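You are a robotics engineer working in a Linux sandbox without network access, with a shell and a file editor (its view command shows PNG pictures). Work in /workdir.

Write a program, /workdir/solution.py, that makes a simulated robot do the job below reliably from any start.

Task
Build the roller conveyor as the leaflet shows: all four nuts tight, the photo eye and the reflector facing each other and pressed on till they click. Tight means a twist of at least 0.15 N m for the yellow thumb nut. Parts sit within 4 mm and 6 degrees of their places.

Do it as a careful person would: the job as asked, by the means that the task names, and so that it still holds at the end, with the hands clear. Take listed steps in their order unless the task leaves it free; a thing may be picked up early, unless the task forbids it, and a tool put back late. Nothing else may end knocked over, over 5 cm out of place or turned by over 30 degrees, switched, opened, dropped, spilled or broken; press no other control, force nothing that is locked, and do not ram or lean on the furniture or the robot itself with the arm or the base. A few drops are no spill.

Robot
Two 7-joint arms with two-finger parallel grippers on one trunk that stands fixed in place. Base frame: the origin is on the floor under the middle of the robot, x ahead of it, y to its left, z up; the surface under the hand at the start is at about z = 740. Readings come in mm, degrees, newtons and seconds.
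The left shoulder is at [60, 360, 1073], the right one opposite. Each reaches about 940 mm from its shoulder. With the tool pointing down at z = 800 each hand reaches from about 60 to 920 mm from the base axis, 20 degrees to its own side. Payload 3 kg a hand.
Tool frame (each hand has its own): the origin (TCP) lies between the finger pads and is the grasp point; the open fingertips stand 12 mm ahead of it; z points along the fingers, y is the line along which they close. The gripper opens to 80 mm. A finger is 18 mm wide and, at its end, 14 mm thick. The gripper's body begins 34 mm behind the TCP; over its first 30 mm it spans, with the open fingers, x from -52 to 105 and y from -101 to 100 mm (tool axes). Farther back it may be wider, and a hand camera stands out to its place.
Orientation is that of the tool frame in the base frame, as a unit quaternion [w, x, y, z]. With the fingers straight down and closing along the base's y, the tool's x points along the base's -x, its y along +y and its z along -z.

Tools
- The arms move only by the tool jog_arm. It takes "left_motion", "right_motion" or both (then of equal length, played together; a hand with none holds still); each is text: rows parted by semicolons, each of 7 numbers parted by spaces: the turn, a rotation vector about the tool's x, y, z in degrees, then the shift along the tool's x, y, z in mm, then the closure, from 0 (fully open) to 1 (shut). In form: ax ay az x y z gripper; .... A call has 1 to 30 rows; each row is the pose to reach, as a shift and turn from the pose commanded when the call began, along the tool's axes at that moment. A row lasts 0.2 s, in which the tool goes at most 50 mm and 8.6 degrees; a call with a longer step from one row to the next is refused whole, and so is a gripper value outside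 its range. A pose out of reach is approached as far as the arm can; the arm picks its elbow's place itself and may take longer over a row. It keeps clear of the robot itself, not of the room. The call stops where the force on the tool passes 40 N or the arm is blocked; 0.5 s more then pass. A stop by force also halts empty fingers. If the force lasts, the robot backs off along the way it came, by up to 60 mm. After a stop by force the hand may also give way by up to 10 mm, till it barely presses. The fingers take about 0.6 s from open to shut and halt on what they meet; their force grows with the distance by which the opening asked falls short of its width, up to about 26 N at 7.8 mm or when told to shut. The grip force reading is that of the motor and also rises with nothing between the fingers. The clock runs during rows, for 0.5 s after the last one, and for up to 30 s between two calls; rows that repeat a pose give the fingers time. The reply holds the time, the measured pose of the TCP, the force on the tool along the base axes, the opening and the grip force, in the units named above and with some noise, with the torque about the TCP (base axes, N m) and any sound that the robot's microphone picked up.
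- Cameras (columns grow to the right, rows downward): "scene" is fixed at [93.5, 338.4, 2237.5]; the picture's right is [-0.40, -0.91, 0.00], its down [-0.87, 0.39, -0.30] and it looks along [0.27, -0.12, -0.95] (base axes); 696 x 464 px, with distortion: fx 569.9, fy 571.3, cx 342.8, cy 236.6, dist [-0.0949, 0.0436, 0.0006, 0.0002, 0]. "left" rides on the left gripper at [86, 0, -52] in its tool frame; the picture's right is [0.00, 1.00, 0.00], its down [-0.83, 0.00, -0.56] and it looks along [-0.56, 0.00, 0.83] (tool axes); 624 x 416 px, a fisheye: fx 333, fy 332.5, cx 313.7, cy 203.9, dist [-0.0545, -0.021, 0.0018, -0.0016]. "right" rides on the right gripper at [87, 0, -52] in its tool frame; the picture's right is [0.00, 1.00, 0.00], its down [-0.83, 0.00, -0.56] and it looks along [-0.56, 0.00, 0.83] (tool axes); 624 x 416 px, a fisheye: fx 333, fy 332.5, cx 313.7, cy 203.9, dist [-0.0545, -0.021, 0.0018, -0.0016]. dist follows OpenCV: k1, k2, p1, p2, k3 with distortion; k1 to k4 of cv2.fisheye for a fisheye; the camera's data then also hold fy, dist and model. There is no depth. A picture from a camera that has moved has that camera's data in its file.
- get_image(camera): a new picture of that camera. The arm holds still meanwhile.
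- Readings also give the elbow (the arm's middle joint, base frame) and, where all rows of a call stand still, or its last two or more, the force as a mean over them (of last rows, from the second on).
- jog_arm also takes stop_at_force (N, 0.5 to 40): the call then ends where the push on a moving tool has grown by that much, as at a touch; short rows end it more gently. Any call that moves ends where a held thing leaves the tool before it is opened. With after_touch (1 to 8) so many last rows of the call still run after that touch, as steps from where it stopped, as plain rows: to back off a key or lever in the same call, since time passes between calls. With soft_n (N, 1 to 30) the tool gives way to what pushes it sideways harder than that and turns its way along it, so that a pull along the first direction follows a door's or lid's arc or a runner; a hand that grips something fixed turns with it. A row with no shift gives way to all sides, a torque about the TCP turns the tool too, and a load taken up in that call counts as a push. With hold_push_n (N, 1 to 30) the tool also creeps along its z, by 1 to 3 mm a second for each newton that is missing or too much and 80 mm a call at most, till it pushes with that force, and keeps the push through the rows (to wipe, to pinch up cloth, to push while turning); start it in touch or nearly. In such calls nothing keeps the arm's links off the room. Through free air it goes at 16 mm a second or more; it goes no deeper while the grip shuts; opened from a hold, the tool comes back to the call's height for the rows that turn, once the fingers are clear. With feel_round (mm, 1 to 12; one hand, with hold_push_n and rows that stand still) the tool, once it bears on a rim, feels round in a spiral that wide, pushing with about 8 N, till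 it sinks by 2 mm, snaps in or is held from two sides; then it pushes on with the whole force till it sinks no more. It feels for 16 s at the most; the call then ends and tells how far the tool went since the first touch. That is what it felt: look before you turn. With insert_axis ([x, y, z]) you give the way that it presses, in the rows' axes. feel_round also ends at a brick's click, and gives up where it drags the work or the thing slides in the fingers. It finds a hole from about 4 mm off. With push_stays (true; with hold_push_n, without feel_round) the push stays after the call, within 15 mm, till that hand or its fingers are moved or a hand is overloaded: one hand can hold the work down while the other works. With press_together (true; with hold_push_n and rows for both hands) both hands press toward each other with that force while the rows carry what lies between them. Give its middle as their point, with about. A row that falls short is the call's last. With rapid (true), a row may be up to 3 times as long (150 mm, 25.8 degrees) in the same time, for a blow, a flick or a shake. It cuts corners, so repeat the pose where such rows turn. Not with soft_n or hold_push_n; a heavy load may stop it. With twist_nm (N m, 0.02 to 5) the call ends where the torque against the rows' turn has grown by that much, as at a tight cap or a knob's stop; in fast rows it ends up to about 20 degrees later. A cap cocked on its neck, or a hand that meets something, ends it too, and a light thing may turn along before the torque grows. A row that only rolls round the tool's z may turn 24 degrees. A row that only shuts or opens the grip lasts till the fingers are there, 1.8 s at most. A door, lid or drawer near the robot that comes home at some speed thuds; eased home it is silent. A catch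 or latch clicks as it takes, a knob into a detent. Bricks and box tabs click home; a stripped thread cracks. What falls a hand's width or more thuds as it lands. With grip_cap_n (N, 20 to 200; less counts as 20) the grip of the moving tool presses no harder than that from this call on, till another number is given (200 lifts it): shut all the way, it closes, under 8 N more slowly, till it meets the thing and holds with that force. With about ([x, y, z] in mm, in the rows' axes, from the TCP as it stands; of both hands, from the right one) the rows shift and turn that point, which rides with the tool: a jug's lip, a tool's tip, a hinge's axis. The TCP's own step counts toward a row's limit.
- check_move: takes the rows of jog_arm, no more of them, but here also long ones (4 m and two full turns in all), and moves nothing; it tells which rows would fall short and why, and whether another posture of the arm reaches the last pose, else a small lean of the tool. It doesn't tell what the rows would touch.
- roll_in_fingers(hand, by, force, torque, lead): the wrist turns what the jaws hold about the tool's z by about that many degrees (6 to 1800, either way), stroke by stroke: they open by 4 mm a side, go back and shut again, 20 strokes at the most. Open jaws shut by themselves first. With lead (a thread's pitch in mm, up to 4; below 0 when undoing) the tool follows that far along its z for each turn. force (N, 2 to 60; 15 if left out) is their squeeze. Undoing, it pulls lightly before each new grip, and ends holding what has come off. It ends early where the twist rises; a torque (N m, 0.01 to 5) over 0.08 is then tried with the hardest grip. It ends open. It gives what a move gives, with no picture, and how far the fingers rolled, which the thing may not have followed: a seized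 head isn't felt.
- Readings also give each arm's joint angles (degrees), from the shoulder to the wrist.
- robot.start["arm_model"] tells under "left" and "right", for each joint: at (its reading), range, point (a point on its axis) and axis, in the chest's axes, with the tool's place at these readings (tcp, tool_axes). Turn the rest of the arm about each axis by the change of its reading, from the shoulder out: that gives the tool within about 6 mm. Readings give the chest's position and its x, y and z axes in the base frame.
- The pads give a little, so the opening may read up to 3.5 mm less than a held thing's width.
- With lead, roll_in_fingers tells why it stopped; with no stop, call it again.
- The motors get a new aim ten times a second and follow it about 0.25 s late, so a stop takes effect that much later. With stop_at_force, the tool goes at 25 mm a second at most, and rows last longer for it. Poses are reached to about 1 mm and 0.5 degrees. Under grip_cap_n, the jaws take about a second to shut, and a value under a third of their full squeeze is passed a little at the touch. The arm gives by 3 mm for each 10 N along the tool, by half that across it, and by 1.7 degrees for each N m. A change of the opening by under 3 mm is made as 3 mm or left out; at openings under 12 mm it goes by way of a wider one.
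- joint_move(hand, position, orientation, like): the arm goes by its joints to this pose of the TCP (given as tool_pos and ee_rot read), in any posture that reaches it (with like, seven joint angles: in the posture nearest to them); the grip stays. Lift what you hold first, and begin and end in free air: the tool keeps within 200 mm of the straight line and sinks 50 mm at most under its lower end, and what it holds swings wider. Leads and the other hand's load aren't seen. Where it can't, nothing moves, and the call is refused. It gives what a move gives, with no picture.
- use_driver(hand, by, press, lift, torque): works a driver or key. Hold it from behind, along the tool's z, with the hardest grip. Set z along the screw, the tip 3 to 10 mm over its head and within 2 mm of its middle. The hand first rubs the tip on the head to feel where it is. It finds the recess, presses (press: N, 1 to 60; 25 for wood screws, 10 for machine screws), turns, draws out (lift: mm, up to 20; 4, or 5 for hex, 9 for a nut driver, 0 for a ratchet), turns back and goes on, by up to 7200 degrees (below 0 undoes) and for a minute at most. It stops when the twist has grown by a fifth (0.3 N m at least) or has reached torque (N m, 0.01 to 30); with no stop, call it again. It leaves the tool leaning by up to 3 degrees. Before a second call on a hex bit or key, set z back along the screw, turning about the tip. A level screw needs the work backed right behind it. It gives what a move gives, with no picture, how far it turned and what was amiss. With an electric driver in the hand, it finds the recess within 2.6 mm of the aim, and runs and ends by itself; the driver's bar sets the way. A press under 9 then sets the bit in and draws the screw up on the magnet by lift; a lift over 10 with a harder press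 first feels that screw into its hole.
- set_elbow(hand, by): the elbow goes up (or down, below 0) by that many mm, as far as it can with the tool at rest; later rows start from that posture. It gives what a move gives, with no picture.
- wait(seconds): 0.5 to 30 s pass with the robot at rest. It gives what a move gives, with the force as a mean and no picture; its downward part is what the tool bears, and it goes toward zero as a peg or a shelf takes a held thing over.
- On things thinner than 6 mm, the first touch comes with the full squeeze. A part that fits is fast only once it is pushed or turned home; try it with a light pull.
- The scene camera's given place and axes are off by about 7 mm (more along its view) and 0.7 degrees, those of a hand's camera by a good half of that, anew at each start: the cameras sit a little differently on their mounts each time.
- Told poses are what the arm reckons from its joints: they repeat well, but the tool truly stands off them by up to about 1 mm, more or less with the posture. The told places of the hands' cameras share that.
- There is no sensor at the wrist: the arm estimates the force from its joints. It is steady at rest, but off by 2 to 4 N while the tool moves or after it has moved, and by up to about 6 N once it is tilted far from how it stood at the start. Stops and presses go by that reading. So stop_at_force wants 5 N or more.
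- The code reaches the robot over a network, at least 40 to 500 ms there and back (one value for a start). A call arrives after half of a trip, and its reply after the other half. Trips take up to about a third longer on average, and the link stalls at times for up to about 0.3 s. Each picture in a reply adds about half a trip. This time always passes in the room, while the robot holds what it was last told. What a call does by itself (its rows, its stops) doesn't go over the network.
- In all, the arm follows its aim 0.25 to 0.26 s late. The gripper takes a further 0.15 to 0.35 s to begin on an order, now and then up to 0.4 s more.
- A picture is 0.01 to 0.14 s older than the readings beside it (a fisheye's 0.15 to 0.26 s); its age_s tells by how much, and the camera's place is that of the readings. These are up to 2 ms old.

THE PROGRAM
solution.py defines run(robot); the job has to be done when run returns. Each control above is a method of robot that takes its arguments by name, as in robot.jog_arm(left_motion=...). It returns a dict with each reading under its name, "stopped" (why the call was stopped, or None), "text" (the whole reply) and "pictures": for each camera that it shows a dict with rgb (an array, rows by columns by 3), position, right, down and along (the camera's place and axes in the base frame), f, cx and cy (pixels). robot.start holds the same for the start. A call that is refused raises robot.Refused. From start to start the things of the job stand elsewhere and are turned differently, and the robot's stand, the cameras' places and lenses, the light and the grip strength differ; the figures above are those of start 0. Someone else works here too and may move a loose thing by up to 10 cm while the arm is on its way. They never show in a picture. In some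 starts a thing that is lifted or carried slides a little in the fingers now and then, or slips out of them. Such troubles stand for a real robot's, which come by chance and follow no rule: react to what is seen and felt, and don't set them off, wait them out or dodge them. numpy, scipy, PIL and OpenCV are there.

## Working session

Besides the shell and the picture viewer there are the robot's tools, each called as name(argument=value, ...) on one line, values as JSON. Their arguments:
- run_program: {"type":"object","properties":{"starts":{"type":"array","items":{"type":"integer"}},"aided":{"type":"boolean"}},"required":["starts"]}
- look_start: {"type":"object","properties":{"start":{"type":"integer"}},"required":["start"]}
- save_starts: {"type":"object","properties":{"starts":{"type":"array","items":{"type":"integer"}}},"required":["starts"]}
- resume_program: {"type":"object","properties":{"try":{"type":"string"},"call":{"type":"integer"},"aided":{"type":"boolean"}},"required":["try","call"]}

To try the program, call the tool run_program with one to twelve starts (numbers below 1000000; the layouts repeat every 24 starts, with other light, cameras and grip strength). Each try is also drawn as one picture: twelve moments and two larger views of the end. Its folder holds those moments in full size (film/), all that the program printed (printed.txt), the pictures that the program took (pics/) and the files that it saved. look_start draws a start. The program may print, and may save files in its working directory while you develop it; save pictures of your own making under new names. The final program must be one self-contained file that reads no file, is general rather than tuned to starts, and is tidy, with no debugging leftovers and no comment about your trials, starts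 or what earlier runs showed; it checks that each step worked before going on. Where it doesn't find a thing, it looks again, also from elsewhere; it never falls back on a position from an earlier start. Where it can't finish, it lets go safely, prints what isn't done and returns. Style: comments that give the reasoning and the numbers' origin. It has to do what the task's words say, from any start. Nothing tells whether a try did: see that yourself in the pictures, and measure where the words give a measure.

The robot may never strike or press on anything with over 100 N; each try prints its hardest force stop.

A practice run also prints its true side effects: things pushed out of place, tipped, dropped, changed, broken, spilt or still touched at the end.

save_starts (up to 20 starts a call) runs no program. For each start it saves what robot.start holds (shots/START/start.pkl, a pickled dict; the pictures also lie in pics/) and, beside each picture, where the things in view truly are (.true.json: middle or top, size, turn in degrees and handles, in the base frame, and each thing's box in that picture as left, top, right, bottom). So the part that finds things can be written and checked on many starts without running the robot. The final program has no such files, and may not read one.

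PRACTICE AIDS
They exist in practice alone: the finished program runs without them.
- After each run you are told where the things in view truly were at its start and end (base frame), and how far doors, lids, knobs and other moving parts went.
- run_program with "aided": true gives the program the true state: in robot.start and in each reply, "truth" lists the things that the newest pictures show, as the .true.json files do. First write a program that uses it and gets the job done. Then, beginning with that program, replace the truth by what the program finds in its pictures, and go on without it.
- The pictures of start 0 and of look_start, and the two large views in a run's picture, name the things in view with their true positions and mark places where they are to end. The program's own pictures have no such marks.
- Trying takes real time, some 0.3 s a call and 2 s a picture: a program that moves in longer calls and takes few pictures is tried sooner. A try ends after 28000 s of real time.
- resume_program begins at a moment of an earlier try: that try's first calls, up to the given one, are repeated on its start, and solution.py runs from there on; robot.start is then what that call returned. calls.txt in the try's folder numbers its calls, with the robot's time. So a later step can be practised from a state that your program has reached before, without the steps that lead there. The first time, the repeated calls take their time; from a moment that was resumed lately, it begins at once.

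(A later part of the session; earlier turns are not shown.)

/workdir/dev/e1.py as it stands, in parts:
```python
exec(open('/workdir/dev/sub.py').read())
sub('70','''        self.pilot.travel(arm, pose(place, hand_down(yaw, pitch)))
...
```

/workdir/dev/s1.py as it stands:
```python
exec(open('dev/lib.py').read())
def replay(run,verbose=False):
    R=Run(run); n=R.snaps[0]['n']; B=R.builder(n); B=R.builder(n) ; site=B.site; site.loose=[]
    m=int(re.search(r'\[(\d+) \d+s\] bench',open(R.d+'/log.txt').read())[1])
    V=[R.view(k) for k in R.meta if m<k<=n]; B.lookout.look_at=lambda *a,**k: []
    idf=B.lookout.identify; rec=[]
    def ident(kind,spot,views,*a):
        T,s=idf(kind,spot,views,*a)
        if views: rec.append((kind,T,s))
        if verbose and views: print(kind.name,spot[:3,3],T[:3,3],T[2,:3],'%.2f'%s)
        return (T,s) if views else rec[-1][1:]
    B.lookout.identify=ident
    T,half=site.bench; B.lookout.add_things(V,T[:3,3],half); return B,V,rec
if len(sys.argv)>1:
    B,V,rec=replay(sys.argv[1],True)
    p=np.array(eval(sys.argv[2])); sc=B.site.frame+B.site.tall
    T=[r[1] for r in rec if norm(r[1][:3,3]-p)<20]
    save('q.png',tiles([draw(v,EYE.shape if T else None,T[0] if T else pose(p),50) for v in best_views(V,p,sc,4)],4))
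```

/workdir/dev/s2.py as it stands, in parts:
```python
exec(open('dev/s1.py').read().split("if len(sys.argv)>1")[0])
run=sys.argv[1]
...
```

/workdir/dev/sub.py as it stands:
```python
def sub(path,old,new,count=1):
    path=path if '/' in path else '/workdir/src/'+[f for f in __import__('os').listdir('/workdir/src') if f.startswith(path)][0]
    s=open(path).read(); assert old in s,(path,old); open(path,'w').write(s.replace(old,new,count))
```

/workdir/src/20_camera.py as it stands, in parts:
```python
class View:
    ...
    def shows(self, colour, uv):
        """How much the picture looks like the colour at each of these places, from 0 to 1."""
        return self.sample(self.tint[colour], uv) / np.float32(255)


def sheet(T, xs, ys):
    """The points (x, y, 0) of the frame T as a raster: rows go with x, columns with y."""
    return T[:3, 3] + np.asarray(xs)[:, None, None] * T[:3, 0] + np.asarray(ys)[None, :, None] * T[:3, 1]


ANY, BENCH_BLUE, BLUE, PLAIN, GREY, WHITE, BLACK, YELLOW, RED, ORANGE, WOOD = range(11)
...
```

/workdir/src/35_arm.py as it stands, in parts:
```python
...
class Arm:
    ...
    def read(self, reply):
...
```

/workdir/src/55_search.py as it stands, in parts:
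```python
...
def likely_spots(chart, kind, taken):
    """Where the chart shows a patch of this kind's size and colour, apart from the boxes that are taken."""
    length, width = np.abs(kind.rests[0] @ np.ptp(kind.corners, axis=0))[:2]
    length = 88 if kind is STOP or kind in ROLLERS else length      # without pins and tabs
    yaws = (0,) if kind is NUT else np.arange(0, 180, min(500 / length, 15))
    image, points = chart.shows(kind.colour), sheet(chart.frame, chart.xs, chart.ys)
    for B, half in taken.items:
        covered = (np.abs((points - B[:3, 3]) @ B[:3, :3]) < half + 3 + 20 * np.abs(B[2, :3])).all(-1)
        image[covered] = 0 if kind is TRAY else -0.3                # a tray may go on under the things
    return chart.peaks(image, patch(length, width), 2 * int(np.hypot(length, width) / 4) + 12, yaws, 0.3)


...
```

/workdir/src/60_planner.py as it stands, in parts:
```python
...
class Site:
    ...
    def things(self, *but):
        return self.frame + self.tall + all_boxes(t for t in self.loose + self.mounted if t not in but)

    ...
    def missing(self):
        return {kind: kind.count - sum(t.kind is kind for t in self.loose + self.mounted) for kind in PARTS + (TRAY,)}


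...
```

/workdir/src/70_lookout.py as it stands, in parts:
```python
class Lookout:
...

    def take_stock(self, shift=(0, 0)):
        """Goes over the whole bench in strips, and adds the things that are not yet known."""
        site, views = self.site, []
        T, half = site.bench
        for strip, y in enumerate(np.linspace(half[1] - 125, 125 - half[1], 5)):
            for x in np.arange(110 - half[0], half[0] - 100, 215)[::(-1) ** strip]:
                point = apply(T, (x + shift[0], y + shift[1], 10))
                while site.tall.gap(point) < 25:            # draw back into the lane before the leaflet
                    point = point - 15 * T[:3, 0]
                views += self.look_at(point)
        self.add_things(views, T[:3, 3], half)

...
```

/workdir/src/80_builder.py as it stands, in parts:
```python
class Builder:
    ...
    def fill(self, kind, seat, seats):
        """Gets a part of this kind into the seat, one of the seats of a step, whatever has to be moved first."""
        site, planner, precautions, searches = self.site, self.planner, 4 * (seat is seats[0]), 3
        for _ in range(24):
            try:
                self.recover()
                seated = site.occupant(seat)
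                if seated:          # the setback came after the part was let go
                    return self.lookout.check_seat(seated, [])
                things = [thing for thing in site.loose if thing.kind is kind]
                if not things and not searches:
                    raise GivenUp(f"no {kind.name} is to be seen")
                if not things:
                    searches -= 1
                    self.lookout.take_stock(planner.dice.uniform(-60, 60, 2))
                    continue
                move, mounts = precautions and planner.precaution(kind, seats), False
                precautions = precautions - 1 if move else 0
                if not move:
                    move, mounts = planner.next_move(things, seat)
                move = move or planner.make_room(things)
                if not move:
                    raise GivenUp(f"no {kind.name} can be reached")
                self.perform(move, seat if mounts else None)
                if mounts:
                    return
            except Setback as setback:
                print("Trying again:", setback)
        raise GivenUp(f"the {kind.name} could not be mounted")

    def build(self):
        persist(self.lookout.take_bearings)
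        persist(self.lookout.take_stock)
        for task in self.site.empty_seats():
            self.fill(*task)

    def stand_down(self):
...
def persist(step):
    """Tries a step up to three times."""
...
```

View /workdir/view/q.png

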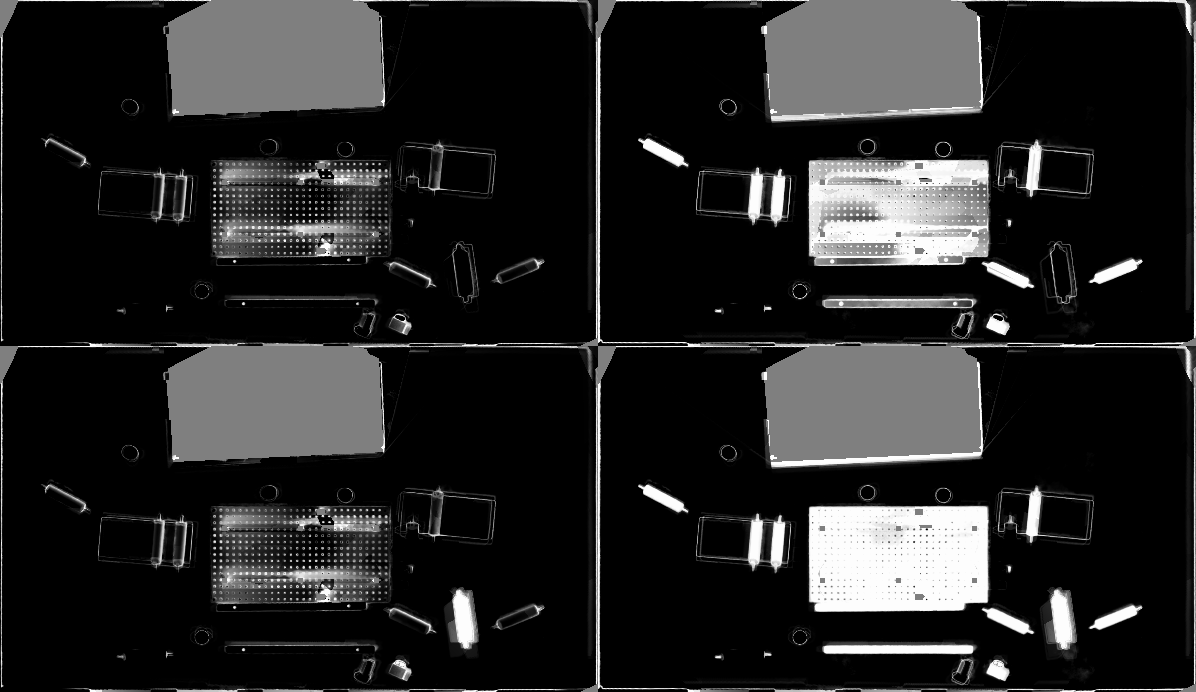

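```bash
cd /workdir; cat > /tmp/e.py <<'E'
exec(open('dev/sub.py').read())
sub('55','''    image, points = chart.shows(kind.colour), sheet(chart.frame, chart.xs, chart.ys)
''','''    image, points = chart.shows(kind.colour), sheet(chart.frame, chart.xs, chart.ys)
    if length < 80:     # a small part may show mostly its lens, its bare metal or the glare on it: these count half
        image = (image + chart.shows(PLAIN, *set(kind.shape.face_colour))) / 2
''')
E
python /tmp/e.py; cat > dev/s3.py <<'E'
exec(open('dev/s1.py').read().split("if len(sys.argv)>1")[0])
for run in sys.argv[1:]:
    t=time.time()
    try: B,V,rec=replay(run)
    except Exception as e: print(run,'ERR',repr(e)); continue
    site=B.site
    bad=[(k.name,round(s,2)) for k,T,s in rec if s<0.72]
    print(run,'missing',{k.name:c for k,c in site.missing().items() if c},'tries',len(rec),'weak',bad,'%.0fs'%(time.time()-t),flush=True)
E
nproc; ls runs | tail -50 | tr '\n' ' '; export OMP_NUM_THREADS=1; ls runs | grep -E '^035' | xargs -P 3 -n 4 python dev/s3.py
```

```text
2
025_start45 025_start46 025_start47 025_start48 026_start49 026_start52 026_start58 026_start59 027_start59 028_start59 029_start59 030_start58 031_start51 031_start53 031_start54 031_start55 031_start56 031_start57 031_start60 031_start63 031_start64 031_start67 031_start70 031_start71 032_start56 033_start56 034_start100 034_start101 034_start102 034_start105 034_start106 034_start107 034_start55 034_start64 034_start96 034_start97 034_start98 034_start99 035_start108 035_start109 035_start110 035_start111 035_start112 035_start113 035_start114 035_start115 035_start116 035_start117 035_start118 035_start119 035_start116 missing {} tries 19 weak [] 22s
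035_start108 missing {'grey roller': 2} tries 29 weak [('grey roller', np.float64(0.63)), ('grey roller', np.float64(0.7)), ('grey roller', 0.0), ('grey roller', 0.0), ('grey roller', 0.0), ('grey roller', 0.0), ('grey roller', 0.0), ('grey roller', 0.0), ('grey roller', 0.0), ('grey roller', 0.0), ('grey roller', 0.0), ('grey roller', 0.0)] 23s
035_start112 missing {'photo eye': 1} tries 23 weak [('photo eye', np.float64(0.61)), ('photo eye', 0.0), ('photo eye', 0.0), ('photo eye', 0.0), ('photo eye', 0.0)] 26s
035_start109 missing {} tries 19 weak [] 23s
035_start117 missing {'grey roller': 1} tries 29 weak [('grey roller', np.float64(0.66)), ('grey roller', np.float64(0.57)), ('grey roller', 0.0), ('grey roller', 0.0), ('grey roller', 0.0), ('grey roller', np.float64(0.61)), ('grey roller', 0.0), ('grey roller', 0.0), ('grey roller', 0.0), ('grey roller', 0.0), ('grey roller', 0.0)] 23s
035_start113 missing {} tries 19 weak [('grey roller', np.float64(0.71))] 19s
035_start118 missing {} tries 19 weak [] 20s
035_start110 missing {'grey roller': 1} tries 29 weak [('grey roller', np.float64(0.69)), ('grey roller', 0.0), ('grey roller', np.float64(0.58)), ('grey roller', 0.0), ('grey roller', 0.0), ('grey roller', np.float64(0.6)), ('grey roller', 0.0), ('grey roller', 0.0), ('grey roller', np.float64(0.62)), ('grey roller', np.float64(0.61)), ('grey roller', np.float64(0.6))] 24s
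035_start114 missing {'grey roller': 1} tries 29 weak [('grey roller', np.float64(0.67)), ('grey roller', np.float64(0.6)), ('grey roller', 0.0), ('grey roller', np.float64(0.55)), ('grey roller', np.float64(0.6)), ('grey roller', 0.0), ('grey roller', 0.0), ('grey roller', 0.0), ('grey roller', 0.0), ('grey roller', 0.0), ('grey roller', np.float64(0.64))] 23s
035_start119 missing {} tries 19 weak [] 22s
035_start115 missing {} tries 19 weak [] 21s
035_start111 missing {'grey roller': 1} tries 29 weak [('grey roller', np.float64(0.68)), ('grey roller', 0.0), ('grey roller', 0.0), ('grey roller', 0.0), ('grey roller', 0.0), ('grey roller', 0.0), ('grey roller', 0.0), ('grey roller', 0.0), ('grey roller', 0.0), ('grey roller', 0.0), ('grey roller', 0.0)] 21s
```

```bash
cd /workdir; grep -n "dice" src/70_lookout.py src/80_builder.py src/65_pilot.py; cat > /tmp/e.py <<'E'
exec(open('dev/sub.py').read())
sub('70','''    def take_stock(self, shift=(0, 0)):
        """Goes over the whole bench in strips, and adds the things that are not yet known."""
        site, views = self.site, []
''','''    def take_stock(self, scatter=0):
        """Goes over the whole bench in strips, and adds the things that are not yet known.

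        With a scatter (mm) the strips lie elsewhere, so that glare and cover fall on other things."""
        site, views, shift = self.site, [], self.dice.uniform(-scatter, scatter, 2)
''')
sub('80','self.lookout.take_stock(planner.dice.uniform(-60, 60, 2))','self.lookout.take_stock(60)')
sub('80','''        persist(self.lookout.take_stock)
''','''        persist(self.lookout.take_stock)
        if any(self.site.missing().values()):       # an overlooked thing could be knocked long before it is needed
            persist(lambda: self.lookout.take_stock(60))
''')
E
python /tmp/e.py; for r in runs/035*; do echo $r $(grep -m3 -E "stock|bench" $r/log.txt | tr '\n' '|' | cut -c1-200); done; cat dev/trace.py
```

```text
src/70_lookout.py:6:        self.dice = np.random.default_rng(0)
src/80_builder.py:247:                    self.lookout.take_stock(planner.dice.uniform(-60, 60, 2))
runs/035_start108 [56 97s] bench [ 71. 3. -11.3] [347. 599. 0.]|
runs/035_start109 [58 80s] bench [ 71. 4. -11.3] [347. 598. 0.]|
runs/035_start110 [56 77s] bench [ 72. 3. -11.3] [346. 599. 0.]|
runs/035_start111 [58 92s] bench [ 72. 3. -11.3] [348. 599. 0.]|
runs/035_start112 [56 82s] bench [ 72. 4. -11.3] [346. 598. 0.]|
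runs/035_start113 [56 81s] bench [ 72. 3. -11.3] [346. 597. 0.]|
runs/035_start114 [58 81s] bench [ 69. 3. -11.3] [349. 599. 0.]|
runs/035_start115 [58 80s] bench [ 71. 3. -11.3] [347. 599. 0.]|
runs/035_start116 [56 83s] bench [ 72. 3. -11.3] [348. 599. 0.]|
runs/035_start117 [56 84s] bench [ 72. 4. -11.3] [346. 598. 0.]|
runs/035_start118 [56 87s] bench [ 72. 3. -11.3] [348. 599. 0.]|
runs/035_start119 [56 83s] bench [ 71. 4. -11.3] [347. 598. 0.]|


# ---- development tracing ----
import pickle, time, os, sys, traceback, io
np.set_printoptions(suppress=True, precision=1, linewidth=200)
cv2.setNumThreads(1)
KINDS = {k.name: k for k in PARTS + (TRAY,)}
class Tap:
    def __init__(s, robot):
        s.r, s.start, s.Refused, s.n, s.truth, s.t = robot, robot.start, robot.Refused, 0, {}, 0
        s.f = open('replies.pkl', 'wb'); s.keep('start', {}, robot.start)
    def keep(s, name, args, o):
        if isinstance(o, dict):
            s.t = o.get('t', s.t)
            o = dict(o, pictures={k: {a: b for a, b in v.items() if a != 'rgb'} for k, v in o['pictures'].items()})
        pickle.dump((name, args, o), s.f); s.f.flush()
    def __getattr__(s, name):
        def call(**a):
            s.n += 1
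            if s.n > BUDGET: raise RuntimeError('call budget spent')
            try: o = getattr(s.r, name)(**a)
            except s.Refused as e:
                log('REFUSED', name, e); s.keep(name, a, str(e)); raise
            s.keep(name, a, o)
            heard = [l for l in o['text'].split('\n') if l.startswith('heard')]
            if heard or (o['stopped'] and 'as much as was asked' not in o['stopped']): log('  !', name, (o['stopped'] or '')[:150], *heard)
            return o
        return call
TAP = None; B = None; LOG = None; BUDGET = 1450
def log(*a): print(f'[{TAP.n if TAP else 0} {TAP.t if TAP else 0:.0f}s]', *a, flush=True, file=LOG)
def six(T): return np.r_[T[:3, 3], turn_vector(T[:3, :3])]
def at(T): return '(%.0f,%.0f,%.0f)' % tuple(T[:3, 3])
def wrap_method(cls, name, before=None, after=None):
    f = getattr(cls, name)
    def g(*a, **k):
        c = before(*a, **k) if before else None
        r = f(*a, **k)
        if after: after(r, c, *a, **k)
        return r
    setattr(cls, name, g)
class Pick(pickle.Pickler):
    def persistent_id(s, o):
        return ('kind', o.name) if isinstance(o, Kind) else ('robot',) if isinstance(o, Tap) else None
class Unpick(pickle.Unpickler):
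    def persistent_load(s, i): return KINDS[i[1]] if i[0] == 'kind' else TAP
    def find_class(s, m, n): return globals()[n] if m in ('<run_path>', '__main__', 'builtins') and n in globals() else super().find_class(m, n)
def snapshot():
    site = B.site
    d = {k: (v.items if isinstance(v, Boxes) else v) for k, v in vars(site).items() if k not in ('loose', 'mounted', 'lost', 'doubts', 'steps')}
    things = lambda ts: [dict(vars(t), kind=t.kind.name) for t in ts]
    arms = [{k: v for k, v in vars(a).items() if k not in ('robot', 'kin', 'reply', 'load')} | {'load': site.loose.index(a.load) if a.load in site.loose else None} for a in B.arms]
    with open('snaps.pkl', 'ab') as f:
        pickle.dump(dict(n=TAP.n, site=d, loose=things(site.loose), mounted=things(site.mounted), lost=things(site.lost), arms=arms), f)
def keep_view(r, c, arm):
    r.n = TAP.n; r.side = arm.side
    with open('views.pkl', 'ab') as f: pickle.dump(dict(n=TAP.n, side=arm.side, T=r.T, tool=r.tool, opening=r.opening, neutral=r.neutral, grip=arm.grip if arm.load else None, load=arm.load and arm.load.kind.name), f)
wrap_method(Arm, 'look', after=keep_view)
def stock(r, c, self, *a): log('  missing', {k.name: n for k, n in self.site.missing().items() if n}, 'cpu %.0f' % time.process_time())
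wrap_method(Lookout, 'add_things', lambda self, *a, **k: snapshot(), lambda r, c, self, *a, **k: stock(r, c, self))
wrap_method(Lookout, 'identify', after=lambda r, c, self, *a: setattr(self, 'last', r))
def admitted(r, c, self, kind, *a):
    T, score = self.last
    new = len(self.site.loose) > c[0]
    if new: t = self.site.loose[-1]; t.score = score; log('  found', kind.name, at(t.T), '%.0f' % heading(level_frame(t.T)[:3, 0]), 'up', t.T[2, :3], '%.2f' % score, 'checked' * (TAP.n > c[1]))
    elif TAP.n > c[1]: log('  rejected', kind.name, at(T), '%.2f' % score)
wrap_method(Lookout, 'admit', lambda self, *a: (len(self.site.loose), TAP.n), admitted)
wrap_method(Lookout, 'calibrate', after=lambda r, c, self, arm, side: log('calib', arm.side, six(inv(arm.told_mount) @ arm.mount), arm.bias, self.site.plate[:3, 3]))
wrap_method(Lookout, 'measure_bench', after=lambda r, c, self, v: log('bench', apply(inv(self.site.plate), self.site.bench[0][:3, 3]), self.site.bench[1]))
def refreshed(r, c, self, views, *a):
    for t, T in c:
        if t not in self.site.loose: log('  gone', t.kind.name, at(T))
        elif apart(t.T, T)[0] > 1.5 or apart(t.T, T)[1] > 2: log('  refit', t.kind.name, at(T), (t.T - T)[:3, 3], '%.1f' % apart(t.T, T)[1])
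wrap_method(Lookout, 'refresh', lambda self, *a: [(t, t.T) for t in self.site.loose], refreshed)
wrap_method(Lookout, 'sight_load', lambda self, arm, v: arm.grip, lambda r, c, self, arm, v: log('  load' if r else '  LOAD UNSEEN', (arm.grip - c)[:3, 3], turn_vector(arm.grip[:3, :3] @ c[:3, :3].T)))
wrap_method(Lookout, 'sight_frame', after=lambda r, c, self, v, o: r is o and log('  frame not registered'))
wrap_method(Lookout, 'sight_seat', after=lambda r, c, self, t, *a: log('  seat', t.kind.name, (r[0] - t.T)[:3, 3], turn_vector(r[0][:3, :3] @ t.T[:3, :3].T), '%.2f' % r[1]))
wrap_method(Builder, 'pick', lambda self, m: log('PICK', m.arm.side, m.thing.kind.name, at(m.thing.T), '->', 'other hand' if isinstance(m, Handover) else at(m.target), 'lean %.0f cost %.1f cpu %.0f' % (lean(m.take), m.cost, time.process_time())))
wrap_method(Builder, 'push', lambda self, m: log('PUSH', m.arm.side, m.thing.kind.name, at(m.thing.T), m.stroke, 'lean %.0f cost %.1f cpu %.0f' % (lean(m.start), m.cost, time.process_time())))
def wrap_static(cls, name, after):
    f = getattr(cls, name)
    def g(*a, **k):
        r = f(*a, **k); after(r, *a, **k); return r
    setattr(cls, name, staticmethod(g))
wrap_static(Builder, 'engage', lambda r, arm, hand: log('  insert', r, (arm.T - hand)[:3, 3], 'F', arm.force, 'stop' if arm.reply['stopped'] else ''))
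wrap_static(Builder, 'tighten', lambda r, arm: log('  tight', r, at(arm.T)))
wrap_method(Arm, 'feel_in', lambda self, f: self.T, lambda r, c, self, f: log('  felt', (self.T - c)[:3, 3], self.force, self.reply['text'].split('chest axes')[1].split('\n', 1)[1].replace('\n', ' | ')[:300], self.reply['stopped']))
wrap_method(Arm, 'wring', after=lambda r, c, self: log('  twist %.2f' % r))
wrap_method(Builder, 'put_down', lambda self, arm, T: log('  put down at', at(T)))
_fill = Builder.fill
def fill(self, *a):
    try: _fill(self, *a)
    except GivenUp as e:
        log('GIVEN UP', e); FAILS.append(str(e))
        raise
FAILS = []; Builder.fill = fill
wrap_method(Builder, 'recover', lambda self: snapshot())
_run = run
def run(robot):
    global TAP, B, LOG
    LOG = open('log.txt', 'w'); out, sys.stdout = sys.stdout, LOG
    TAP = Tap(robot)
    if RESUME:
        g = dict(globals()); exec('import glob,json,re\nnp.set_printoptions' + open('/workdir/dev/lib.py').read().split('np.set_printoptions')[1], g)
        old = g['Run'](RESUME[0]); B = old.builder(RESUME[1]); TAP.n = RESUME[1]; open('origin.txt', 'w').write(old.d.split('/')[-1])
        for a in B.arms:
            a.robot = TAP
            if B.n != RESUME[1]: a.read([r[2] for r in old.replies[:RESUME[1] + 1] if r and 'left_ee_rot' in r[2]][-1]); a.aim = a.T.copy(); a.load = None
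        B.lookout.take_bearings = lambda: None; B.site.steps = leaflet_steps([5, 7], 1)
        stock0 = B.lookout.take_stock; B.lookout.take_stock = lambda *a: a and stock0(*a)
    else: B = Builder(TAP)
    try:
        if MODE == 'survey':
            steps = B.lookout.take_bearings(); B.lookout.take_stock(); snapshot()
        elif MODE == 'full':
            cls = Builder; globals()['Builder'] = lambda r: B
            _run(TAP)
        else: experiment(B)
    except Exception: traceback.print_exc(file=sys.stdout)
    log('end cpu %.0f' % time.process_time())
    sys.stdout = out; L = open('log.txt').read().split('\n')
    print('mounted', len(B.site.mounted), 'setbacks', sum(l.startswith('Trying') for l in L), FAILS, '|', ' | '.join(l[:100] for l in L[-4:-1] if not l.startswith('[') or 'end cpu' in l))
```

```bash
cd /workdir; sed -n 140,400p src/60_planner.py; cat src/65_pilot.py
```

```text
        direct = self.link(thing, takes, seat) if seat else None
        return min(direct.cost if direct else np.inf, taking + (5 if seat else 0))

    def free_places(self, kind, obstacles, away_from=None, rests=None):
        """Spot by spot, the best first: the poses in which a part could lie there on the open bench."""
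        site = self.site
        spots = sheet(pose((*site.plate[:2, 3], BENCH + 5), site.plate[:3, :3]),
                      np.arange(-300, 301, 15.0), np.arange(-510, 511, 15.0)).reshape(-1, 3)
        spots = spots[(site.inset(spots) > 45) & (away_from.boxes().gap(spots) > 150 if away_from else True)]
        room = np.minimum(obstacles.gap(spots), site.inset(spots) - 10)
        # Open ground is best, and near the frame both arms reach.
        merit = np.where(room > 32, np.minimum(room, 75) / 25 - norm(spots - site.plate[:3, 3]) / 200, -np.inf)
        yaws = range(0, 360 if kind in SENSORS or rests else 30 if kind is NUT else 180, 30)
        rests = rests or (kind.rests[:2] + [UPRIGHT] if kind in SENSORS else kind.rests[:1])
        while np.isfinite(merit).any():
            spot = spots[merit.argmax()]
            merit[norm(spots - spot) < 60] = -np.inf
            poses = np.array([kind.lying(site.plate[:3, :3] @ rot(Z, yaw) @ rest, *spot[:2]) for rest, yaw in product(rests, yaws)])
            free = kind.shape.boxes.clearance(poses, obstacles) > 15
            if away_from:
                free &= kind.shape.boxes.clearance(poses, away_from.boxes(), 141.0) > 140
            yield [T for T in poses[free] if site.inset(apply(T, kind.corners)).min() > 25]

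    def set_aside(self, thing, seat=None, away_from=None, rests=None):
        """Carries a thing to a free spot: one from which it can be mounted, or one out of another's way."""
        kind, obstacles = thing.kind, self.site.obstacles(thing)
        takes = self.takes(thing, thing.T, obstacles)
        usable = np.isfinite(np.minimum(*(costs for costs, _ in takes.values())))
        best = None
        for tried, poses in zip(range(14 * usable.any()), self.free_places(kind, obstacles, away_from, rests)):
            if best and best.cost < 4 + tried:
                break
            for T in poses:
                carry = self.link(thing, takes, self.holds(kind, T, obstacles, usable, 4.0))
                if not carry or (best and carry.cost > best.cost):
                    continue
                onward = self.link(thing, self.holds(kind, settled(kind, T), obstacles, least=5.0), seat) if seat else None
                if onward or not seat:
                    best = cheapest([best, carry._replace(cost=carry.cost + (onward.cost if onward else 0))])
        return best

    def turn_over(self, thing, seat):
        """A move for a thing that lies so that no single change of grip would do."""
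        kind, up = thing.kind, thing.T[2, 2]
        if kind in SENSORS:     # once it stands, any post is in reach
            return self.set_aside(thing, self.bench_holds(kind, UPRIGHT, kind.mounts))
        # Low over the bench the hand can turn through 75 degrees; a nut drops through the last 15 by itself.
        if kind is NUT and up < 0.9:
            return (self.set_aside(thing, seat, rests=[rot(Y, 15)])
                    or self.set_aside(thing, self.bench_holds(kind, rot(Y, 15)), rests=[rot(Y, 105)]))
        if kind in (RAIL, STOP) and abs(up) < 0.5:
            # No grip allows a quarter turn about its length, so it goes from hand to hand.
            return cheapest(Handover(costs[k] + cost, thing, arm, kind.widths[k], H[k], hands)
                            for arm, (costs, H) in self.takes(thing, thing.T, self.site.obstacles(thing)).items()
                            for k in np.flatnonzero(np.isfinite(costs)) for cost, hands in self.meetings(arm, kind, k))
        return None

    def meetings(self, giver, kind, k):
        """Ways to pass on a part held in its grip k: a cost, and the poses of both hands, each leaning to its side."""
        arms = sorted(self.arms, key=lambda arm: arm is not giver)
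        seconds = inv(kind.grips[k]) @ (kind.twins[:, None] @ kind.grips[lean(kind.grips) < 1]).reshape(-1, 4, 4)
        seconds = seconds[hand_boxes(kind.widths[0] + 14).clearance(seconds, hand_boxes(kind.widths[k] + 12)) > 1]
        for yaw, roll, second in product((0, -20, 20), (-45, 45), seconds):
            first = pose((self.site.plate[0, 3] - 130, 0, 960), hand_down(yaw) @ rot(X, roll))
            hands = first, first @ second
            if all(lean(T) < 50 and T[1, 2] * arm.kin.shoulder[1] < 0 for arm, T in zip(arms, hands)):
                yield sum(self.effort(arm, T[None])[0] for arm, T in zip(arms, hands)) + norm(second[:3, 3]) / 50, hands

    def resting_place(self, arm):
        """A pose on the open bench into which the arm can bring its load as it holds it now."""
        thing, obstacles = arm.load, self.site.obstacles(arm.load)
        hand = hand_boxes(arm.width + FINGER_PLAY)
        for poses in self.free_places(thing.kind, obstacles):
            targets = (np.reshape(poses, (-1, 1, 4, 4)) @ thing.kind.twins).reshape(-1, 4, 4)
            hands = targets @ inv(arm.grip)
            costs = self.effort(arm, hands) + (lean(hands) / 30) ** 2
            costs[(hand.clearance(hands, obstacles, 6.0) < 5) | (hand.clearance(hands, GROUND, 1.0) < 0.5)] = np.inf
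            # After a failure some spots are passed over, as an unseen thing may lie in the best one.
            if costs.min(initial=np.inf) < 6 and self.dice.random() * (1 + thing.misses) < 1.5:
                return targets[costs.argmin()]
        return thing.T

    def pushes(self, thing, T, obstacles):
        """For each side of a part at the pose T, the pushes that are free, from the shortest to the longest."""
        kind, hand, least = thing.kind, hand_boxes(0), 1.0 + 0.5 * min(thing.misses, 3)
        lengths = np.array([12, 24, 36, 50, 65, 80, 100, 120, 145, 170, 200.0])
        own = kind.shape.boxes.moved(T) + GROUND
        for yaw in range(0, 360, 45 if kind is NUT else 90):
            D = level_frame(T) @ pose(R=rot(Z, yaw))
            way = D[:3, 0]
            # The part may graze things on its way. A roller also slides along a tray; the others would drag that along.
            places = np.array([shifted(T, length * way) for length in np.r_[0, lengths]])
            room = kind.shape.boxes.clearance(places, obstacles, 1.0)
            free = room[1:] > min(room[0], 0) * (kind in ROLLERS) - 2.5
            free &= [self.site.inset(apply(P, kind.corners)).min() > 20 for P in places[1:]]
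            if not free[0]:
                continue
            starts, costs = pushing_poses(*(kind.bulk if kind is NUT else np.abs(D[:3, :3].T @ T[:3, :3]) @ kind.bulk).round(1))
            starts = D @ starts
            good = hand.clearance(starts, obstacles, 2.6) > least
            good[good] = hand.clearance(starts[good], own, 1.1) > 1
            good[good] = hand.clearance(shifted_all(starts[good], 3 * way), own, 0.0) > -0.5
            starts, costs = starts[good], costs[good]
            efforts = np.array([self.effort(arm, starts) for arm in self.arms])
            best = np.argsort(costs + efforts.min(0))[:40]
            starts, costs, efforts = starts[best], costs[best], efforts[:, best]
            room, side = hand.clearance(starts, obstacles, 6.0), []
            for length in lengths[:np.cumprod(free).sum()]:
                ends = shifted_all(starts, (length + 3) * way)
                room = np.minimum(room, hand.clearance(ends, obstacles, 6.0))
                efforts = np.maximum(efforts, [self.effort(arm, ends) for arm in self.arms])
                total = np.where(room > least, costs + efforts + 2 * (1 - room / 6) ** 2 + length / 80, np.inf)
                if not np.isfinite(total).any():
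                    break
                a, k = self.choose(total, thing)
                side.append(Push(total[a, k] + thing.misses, thing, self.arms[a], starts[k], (length + 3) * way))
            yield side

    def free_by_pushing(self, thing, T, obstacles, seat=None, depth=1):
        """The first of at most `depth` pushes after which the thing can be gripped, or None."""
        options = []
        for side in self.pushes(thing, T, obstacles):
            for push in side if depth == 1 else side[::-3]:
                there = shifted(T, push.stroke - 3 * unit(push.stroke))
                if depth == 1:
                    rest = self.worth(thing, there, obstacles, seat)
                else:
                    rest = (self.free_by_pushing(thing, there, obstacles, seat, depth - 1) or [np.inf])[0]
                options.append(push._replace(cost=push.cost + rest))
                if rest < 2:
                    break
        return cheapest(options)

    def next_move(self, things, seat_pose):
        """What to do next to get one of the things into the seat, and whether that move mounts it."""
        site, kind = self.site, things[0].kind
        seat = self.seat_holds(kind, seat_pose)
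        direct = cheapest(self.link(t, self.takes(t, t.T, site.obstacles(t)), seat) for t in things)
        if direct and direct.cost < 7:
            return direct, True
        move = cheapest(self.set_aside(t, seat) for t in things)
        turn = not move and not direct and cheapest(self.turn_over(t, seat) for t in things)
        if turn:
            return turn, False
        if not move or move.cost > 9:
            pushes = [self.free_by_pushing(t, t.T, site.obstacles(t), seat) for t in things]
            # A push has to bring a gain, or a thing might go to and fro.
            move = cheapest([move] + [p for p in pushes if p and p.cost < self.worth(p.thing, p.thing.T, site.obstacles(p.thing), seat)])
        if direct and (not move or direct.cost < move.cost + 3):
            return direct, True
        return move, False

    def precaution(self, kind, seats):
        """A move that frees a thing which would be much harder to get once the parts of this step are in their seats."""
        site = self.site
        parts = [t for t in site.loose if t.kind is not TRAY]
        now = site.obstacles(*parts)
        later = now + all_boxes(Thing(kind, site.plate @ S) for S in seats)
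        for thing in parts:
            trouble = self.trouble(thing, later)
            if trouble > 7 and trouble > self.trouble(thing, now) + 4:
                move = self.set_aside(thing) or self.free_by_pushing(thing, thing.T, site.obstacles(thing)) or self.make_room([thing])
                if move:
                    return move
        return None

    def trouble(self, thing, obstacles):
        """The cost of getting hold of a thing, after a push if need be."""
        cost = self.worth(thing, thing.T, obstacles)
        return cost if np.isfinite(cost) else (self.free_by_pushing(thing, thing.T, obstacles) or [np.inf])[0]

    def make_room(self, things):
        """A move for things that can be neither gripped as they should be nor pushed free as they lie."""
        site = self.site
        move = cheapest(self.set_aside(thing, rests=thing.kind.rests) for thing in things)
        if move:        # any grip will do to get one into the open
            return move
        pairs = [(thing.boxes().clearance(np.eye(4)[None], other.boxes(), 200.0)[0], thing, other)
                 for thing in things for other in site.loose if other is not thing and other.kind is not TRAY]
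        pairs = [pair[1:] for pair in sorted(pairs, key=lambda pair: pair[0]) if pair[0] < 130]
        for thing, other in pairs:
            move = np.isfinite(self.trouble(thing, site.obstacles(thing, other))) and self.set_aside(other, away_from=thing)
            if move:
                return move
        for thing in things:
            move = move or self.free_by_pushing(thing, thing.T, site.obstacles(thing), depth=2)
        for thing, other in pairs:
            move = move or self.set_aside(other, away_from=thing)
        for _, other in pairs:
            if not np.isfinite(self.worth(other, other.T, site.obstacles(other))):
                move = move or self.free_by_pushing(other, other.T, site.obstacles(other))
        return move


@cache
def pushing_poses(length, width, height):
    """Poses of the shut hand 3 mm behind a box of these half sizes, to push it along x, with their costs."""
    pads = np.array(list(product(np.linspace(-9, 9, 13), np.linspace(-14, 14, 15), np.linspace(-7, 12, 20))))
    slants = (0, -10, 10, -20, 20, -30, 30, -40, 40)
    poses, costs = [], []
    for yaw, sideways, forward in product(range(0, 360, 90), slants[:7], slants):
        R = rot(X, sideways) @ rot(Y, forward) @ hand_down(yaw)
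        points = pads @ R.T
        # The least depth still clears the plate behind a rail; pushed higher up than it is long, a part tips.
        for depth in (d for d in (3.3, 6.5, 9.2, 17, 32) if 2 < 2 * height - d < 2 * length):
            up = height - depth - points[:, 2].min()
            low = points[points[:, 2] + up < height]
            front = low[low[:, 0] > low[:, 0].max() - 1, 1]
            if np.ptp(front) > min(10, width):          # pushed at one point, it would turn
                poses.append(pose((-length - 3 - low[:, 0].max(), -(front.min() + front.max()) / 2, up), R))
                costs.append((sideways / 25) ** 2 + (forward / 40) ** 2 + 4 / depth)
    return np.array(poses).reshape(-1, 4, 4), np.array(costs)


def cheapest(moves):
    return min((move for move in moves if move and np.isfinite(move.cost)), key=lambda move: move.cost, default=None)


def shifted_all(poses, d):
    return pose(d) @ poses
class Pilot:
    """Takes the hands through free air. One arm works at a time while the other waits at its side."""

    def __init__(self, site, arms):
        self.site, self.arms = site, arms

    def travel(self, arm, T):
        self.park(*(other for other in self.arms if other is not arm))
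        self.fly(arm, T)

    def park(self, *arms):
        for arm in sorted(arms, key=lambda arm: abs(arm.T[1, 3])):
            if apart(arm.T, PARK[arm.side])[0] > 10:
                self.fly(arm, PARK[arm.side])

    def fly(self, arm, T):
        """Straight up, across at the lowest height that is clear, and straight down to T."""
        site = self.site
        # If need be, it leaves it to the robot to keep one arm off the other.
        for around, level, inward in product((site.around(arm), site.tall + site.walls), range(860, 1141, 40), (0, 100)):
            up, over = raised(arm.aim, level), raised(T, level)
            # Beside a wall or the leaflet the hand first draws in, to have room for turning.
            start, end = (shifted(P, inward * unit(((480, 0, 0) - P[:3, 3]) * (1, 1, 0))) for P in (up, over))
            sides = np.array([shifted(P, share * (Q - P)[:3, 3]) for P, Q in ((up, start), (over, end)) for share in (0, 0.3, 0.6, 1)])
            if not self.is_clear(arm, sides, around):
                continue
            (first,), _ = arm.kin.solve(start[None], arm.q)
            last, reached = arm.kin.solve(np.array([end, over]))
            if not (reached.all() and self.hops(arm, first, last[0], around)):
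                continue
            self.straight(arm, up, start)
            hops = self.hops(arm, arm.q, last[0], around)
            if hops:
                for q in hops[1:-1]:
                    arm.swing(arm.kin.poses(q[None])[0], q)
                arm.swing(end, last[0])
                return self.straight(arm, over, T)
        raise Setback(f"the {arm.side} arm has no free way")

    @staticmethod
    def straight(arm, *poses):
        for T in poses:
            if apart(arm.aim, T)[0] > 0.5:
                arm.move(T, 150)

    def is_clear(self, arm, poses, around):
        body = arm.body()
        return (body.clearance(poses, self.site.things(arm.load), 18.0).min() > 17
                and body.clearance(poses, around + COLUMNS, 1.0).min() > 0)

    def hops(self, arm, first, last, around):
        """Postures from the first to the last between which the arm swings freely; none if it cannot."""
        # At most 60 degrees a joint keep the arm close to the path that was checked.
        count = int(np.abs((last - first) * (1, 1, 1, 1, 1, 1, 0.5)).max() / 60) + 1
        route = np.linspace(first, last, count * (2 if arm.load else 1) + 1)
        if arm.load:        # a load is best kept on the straight line, not swung out toward the bench's edge
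            poses = arm.kin.poses(route)
            poses[:, :3, 3] = np.linspace(poses[0, :3, 3], poses[-1, :3, 3], len(poses))
            between, reached = arm.kin.solve(poses[1:-1], route[1:-1])
            if reached.all() and np.abs(between - route[1:-1]).max() < 30:
                route[1:-1] = between
        path = np.vstack([np.linspace(a, b, int(np.abs(b - a).max() / 3) + 2) for a, b in zip(route, route[1:])])
        free = arm.kin.gap(path, around).min() > -10 and self.is_clear(arm, arm.kin.poses(path), around)
        return list(route) if free else []
```

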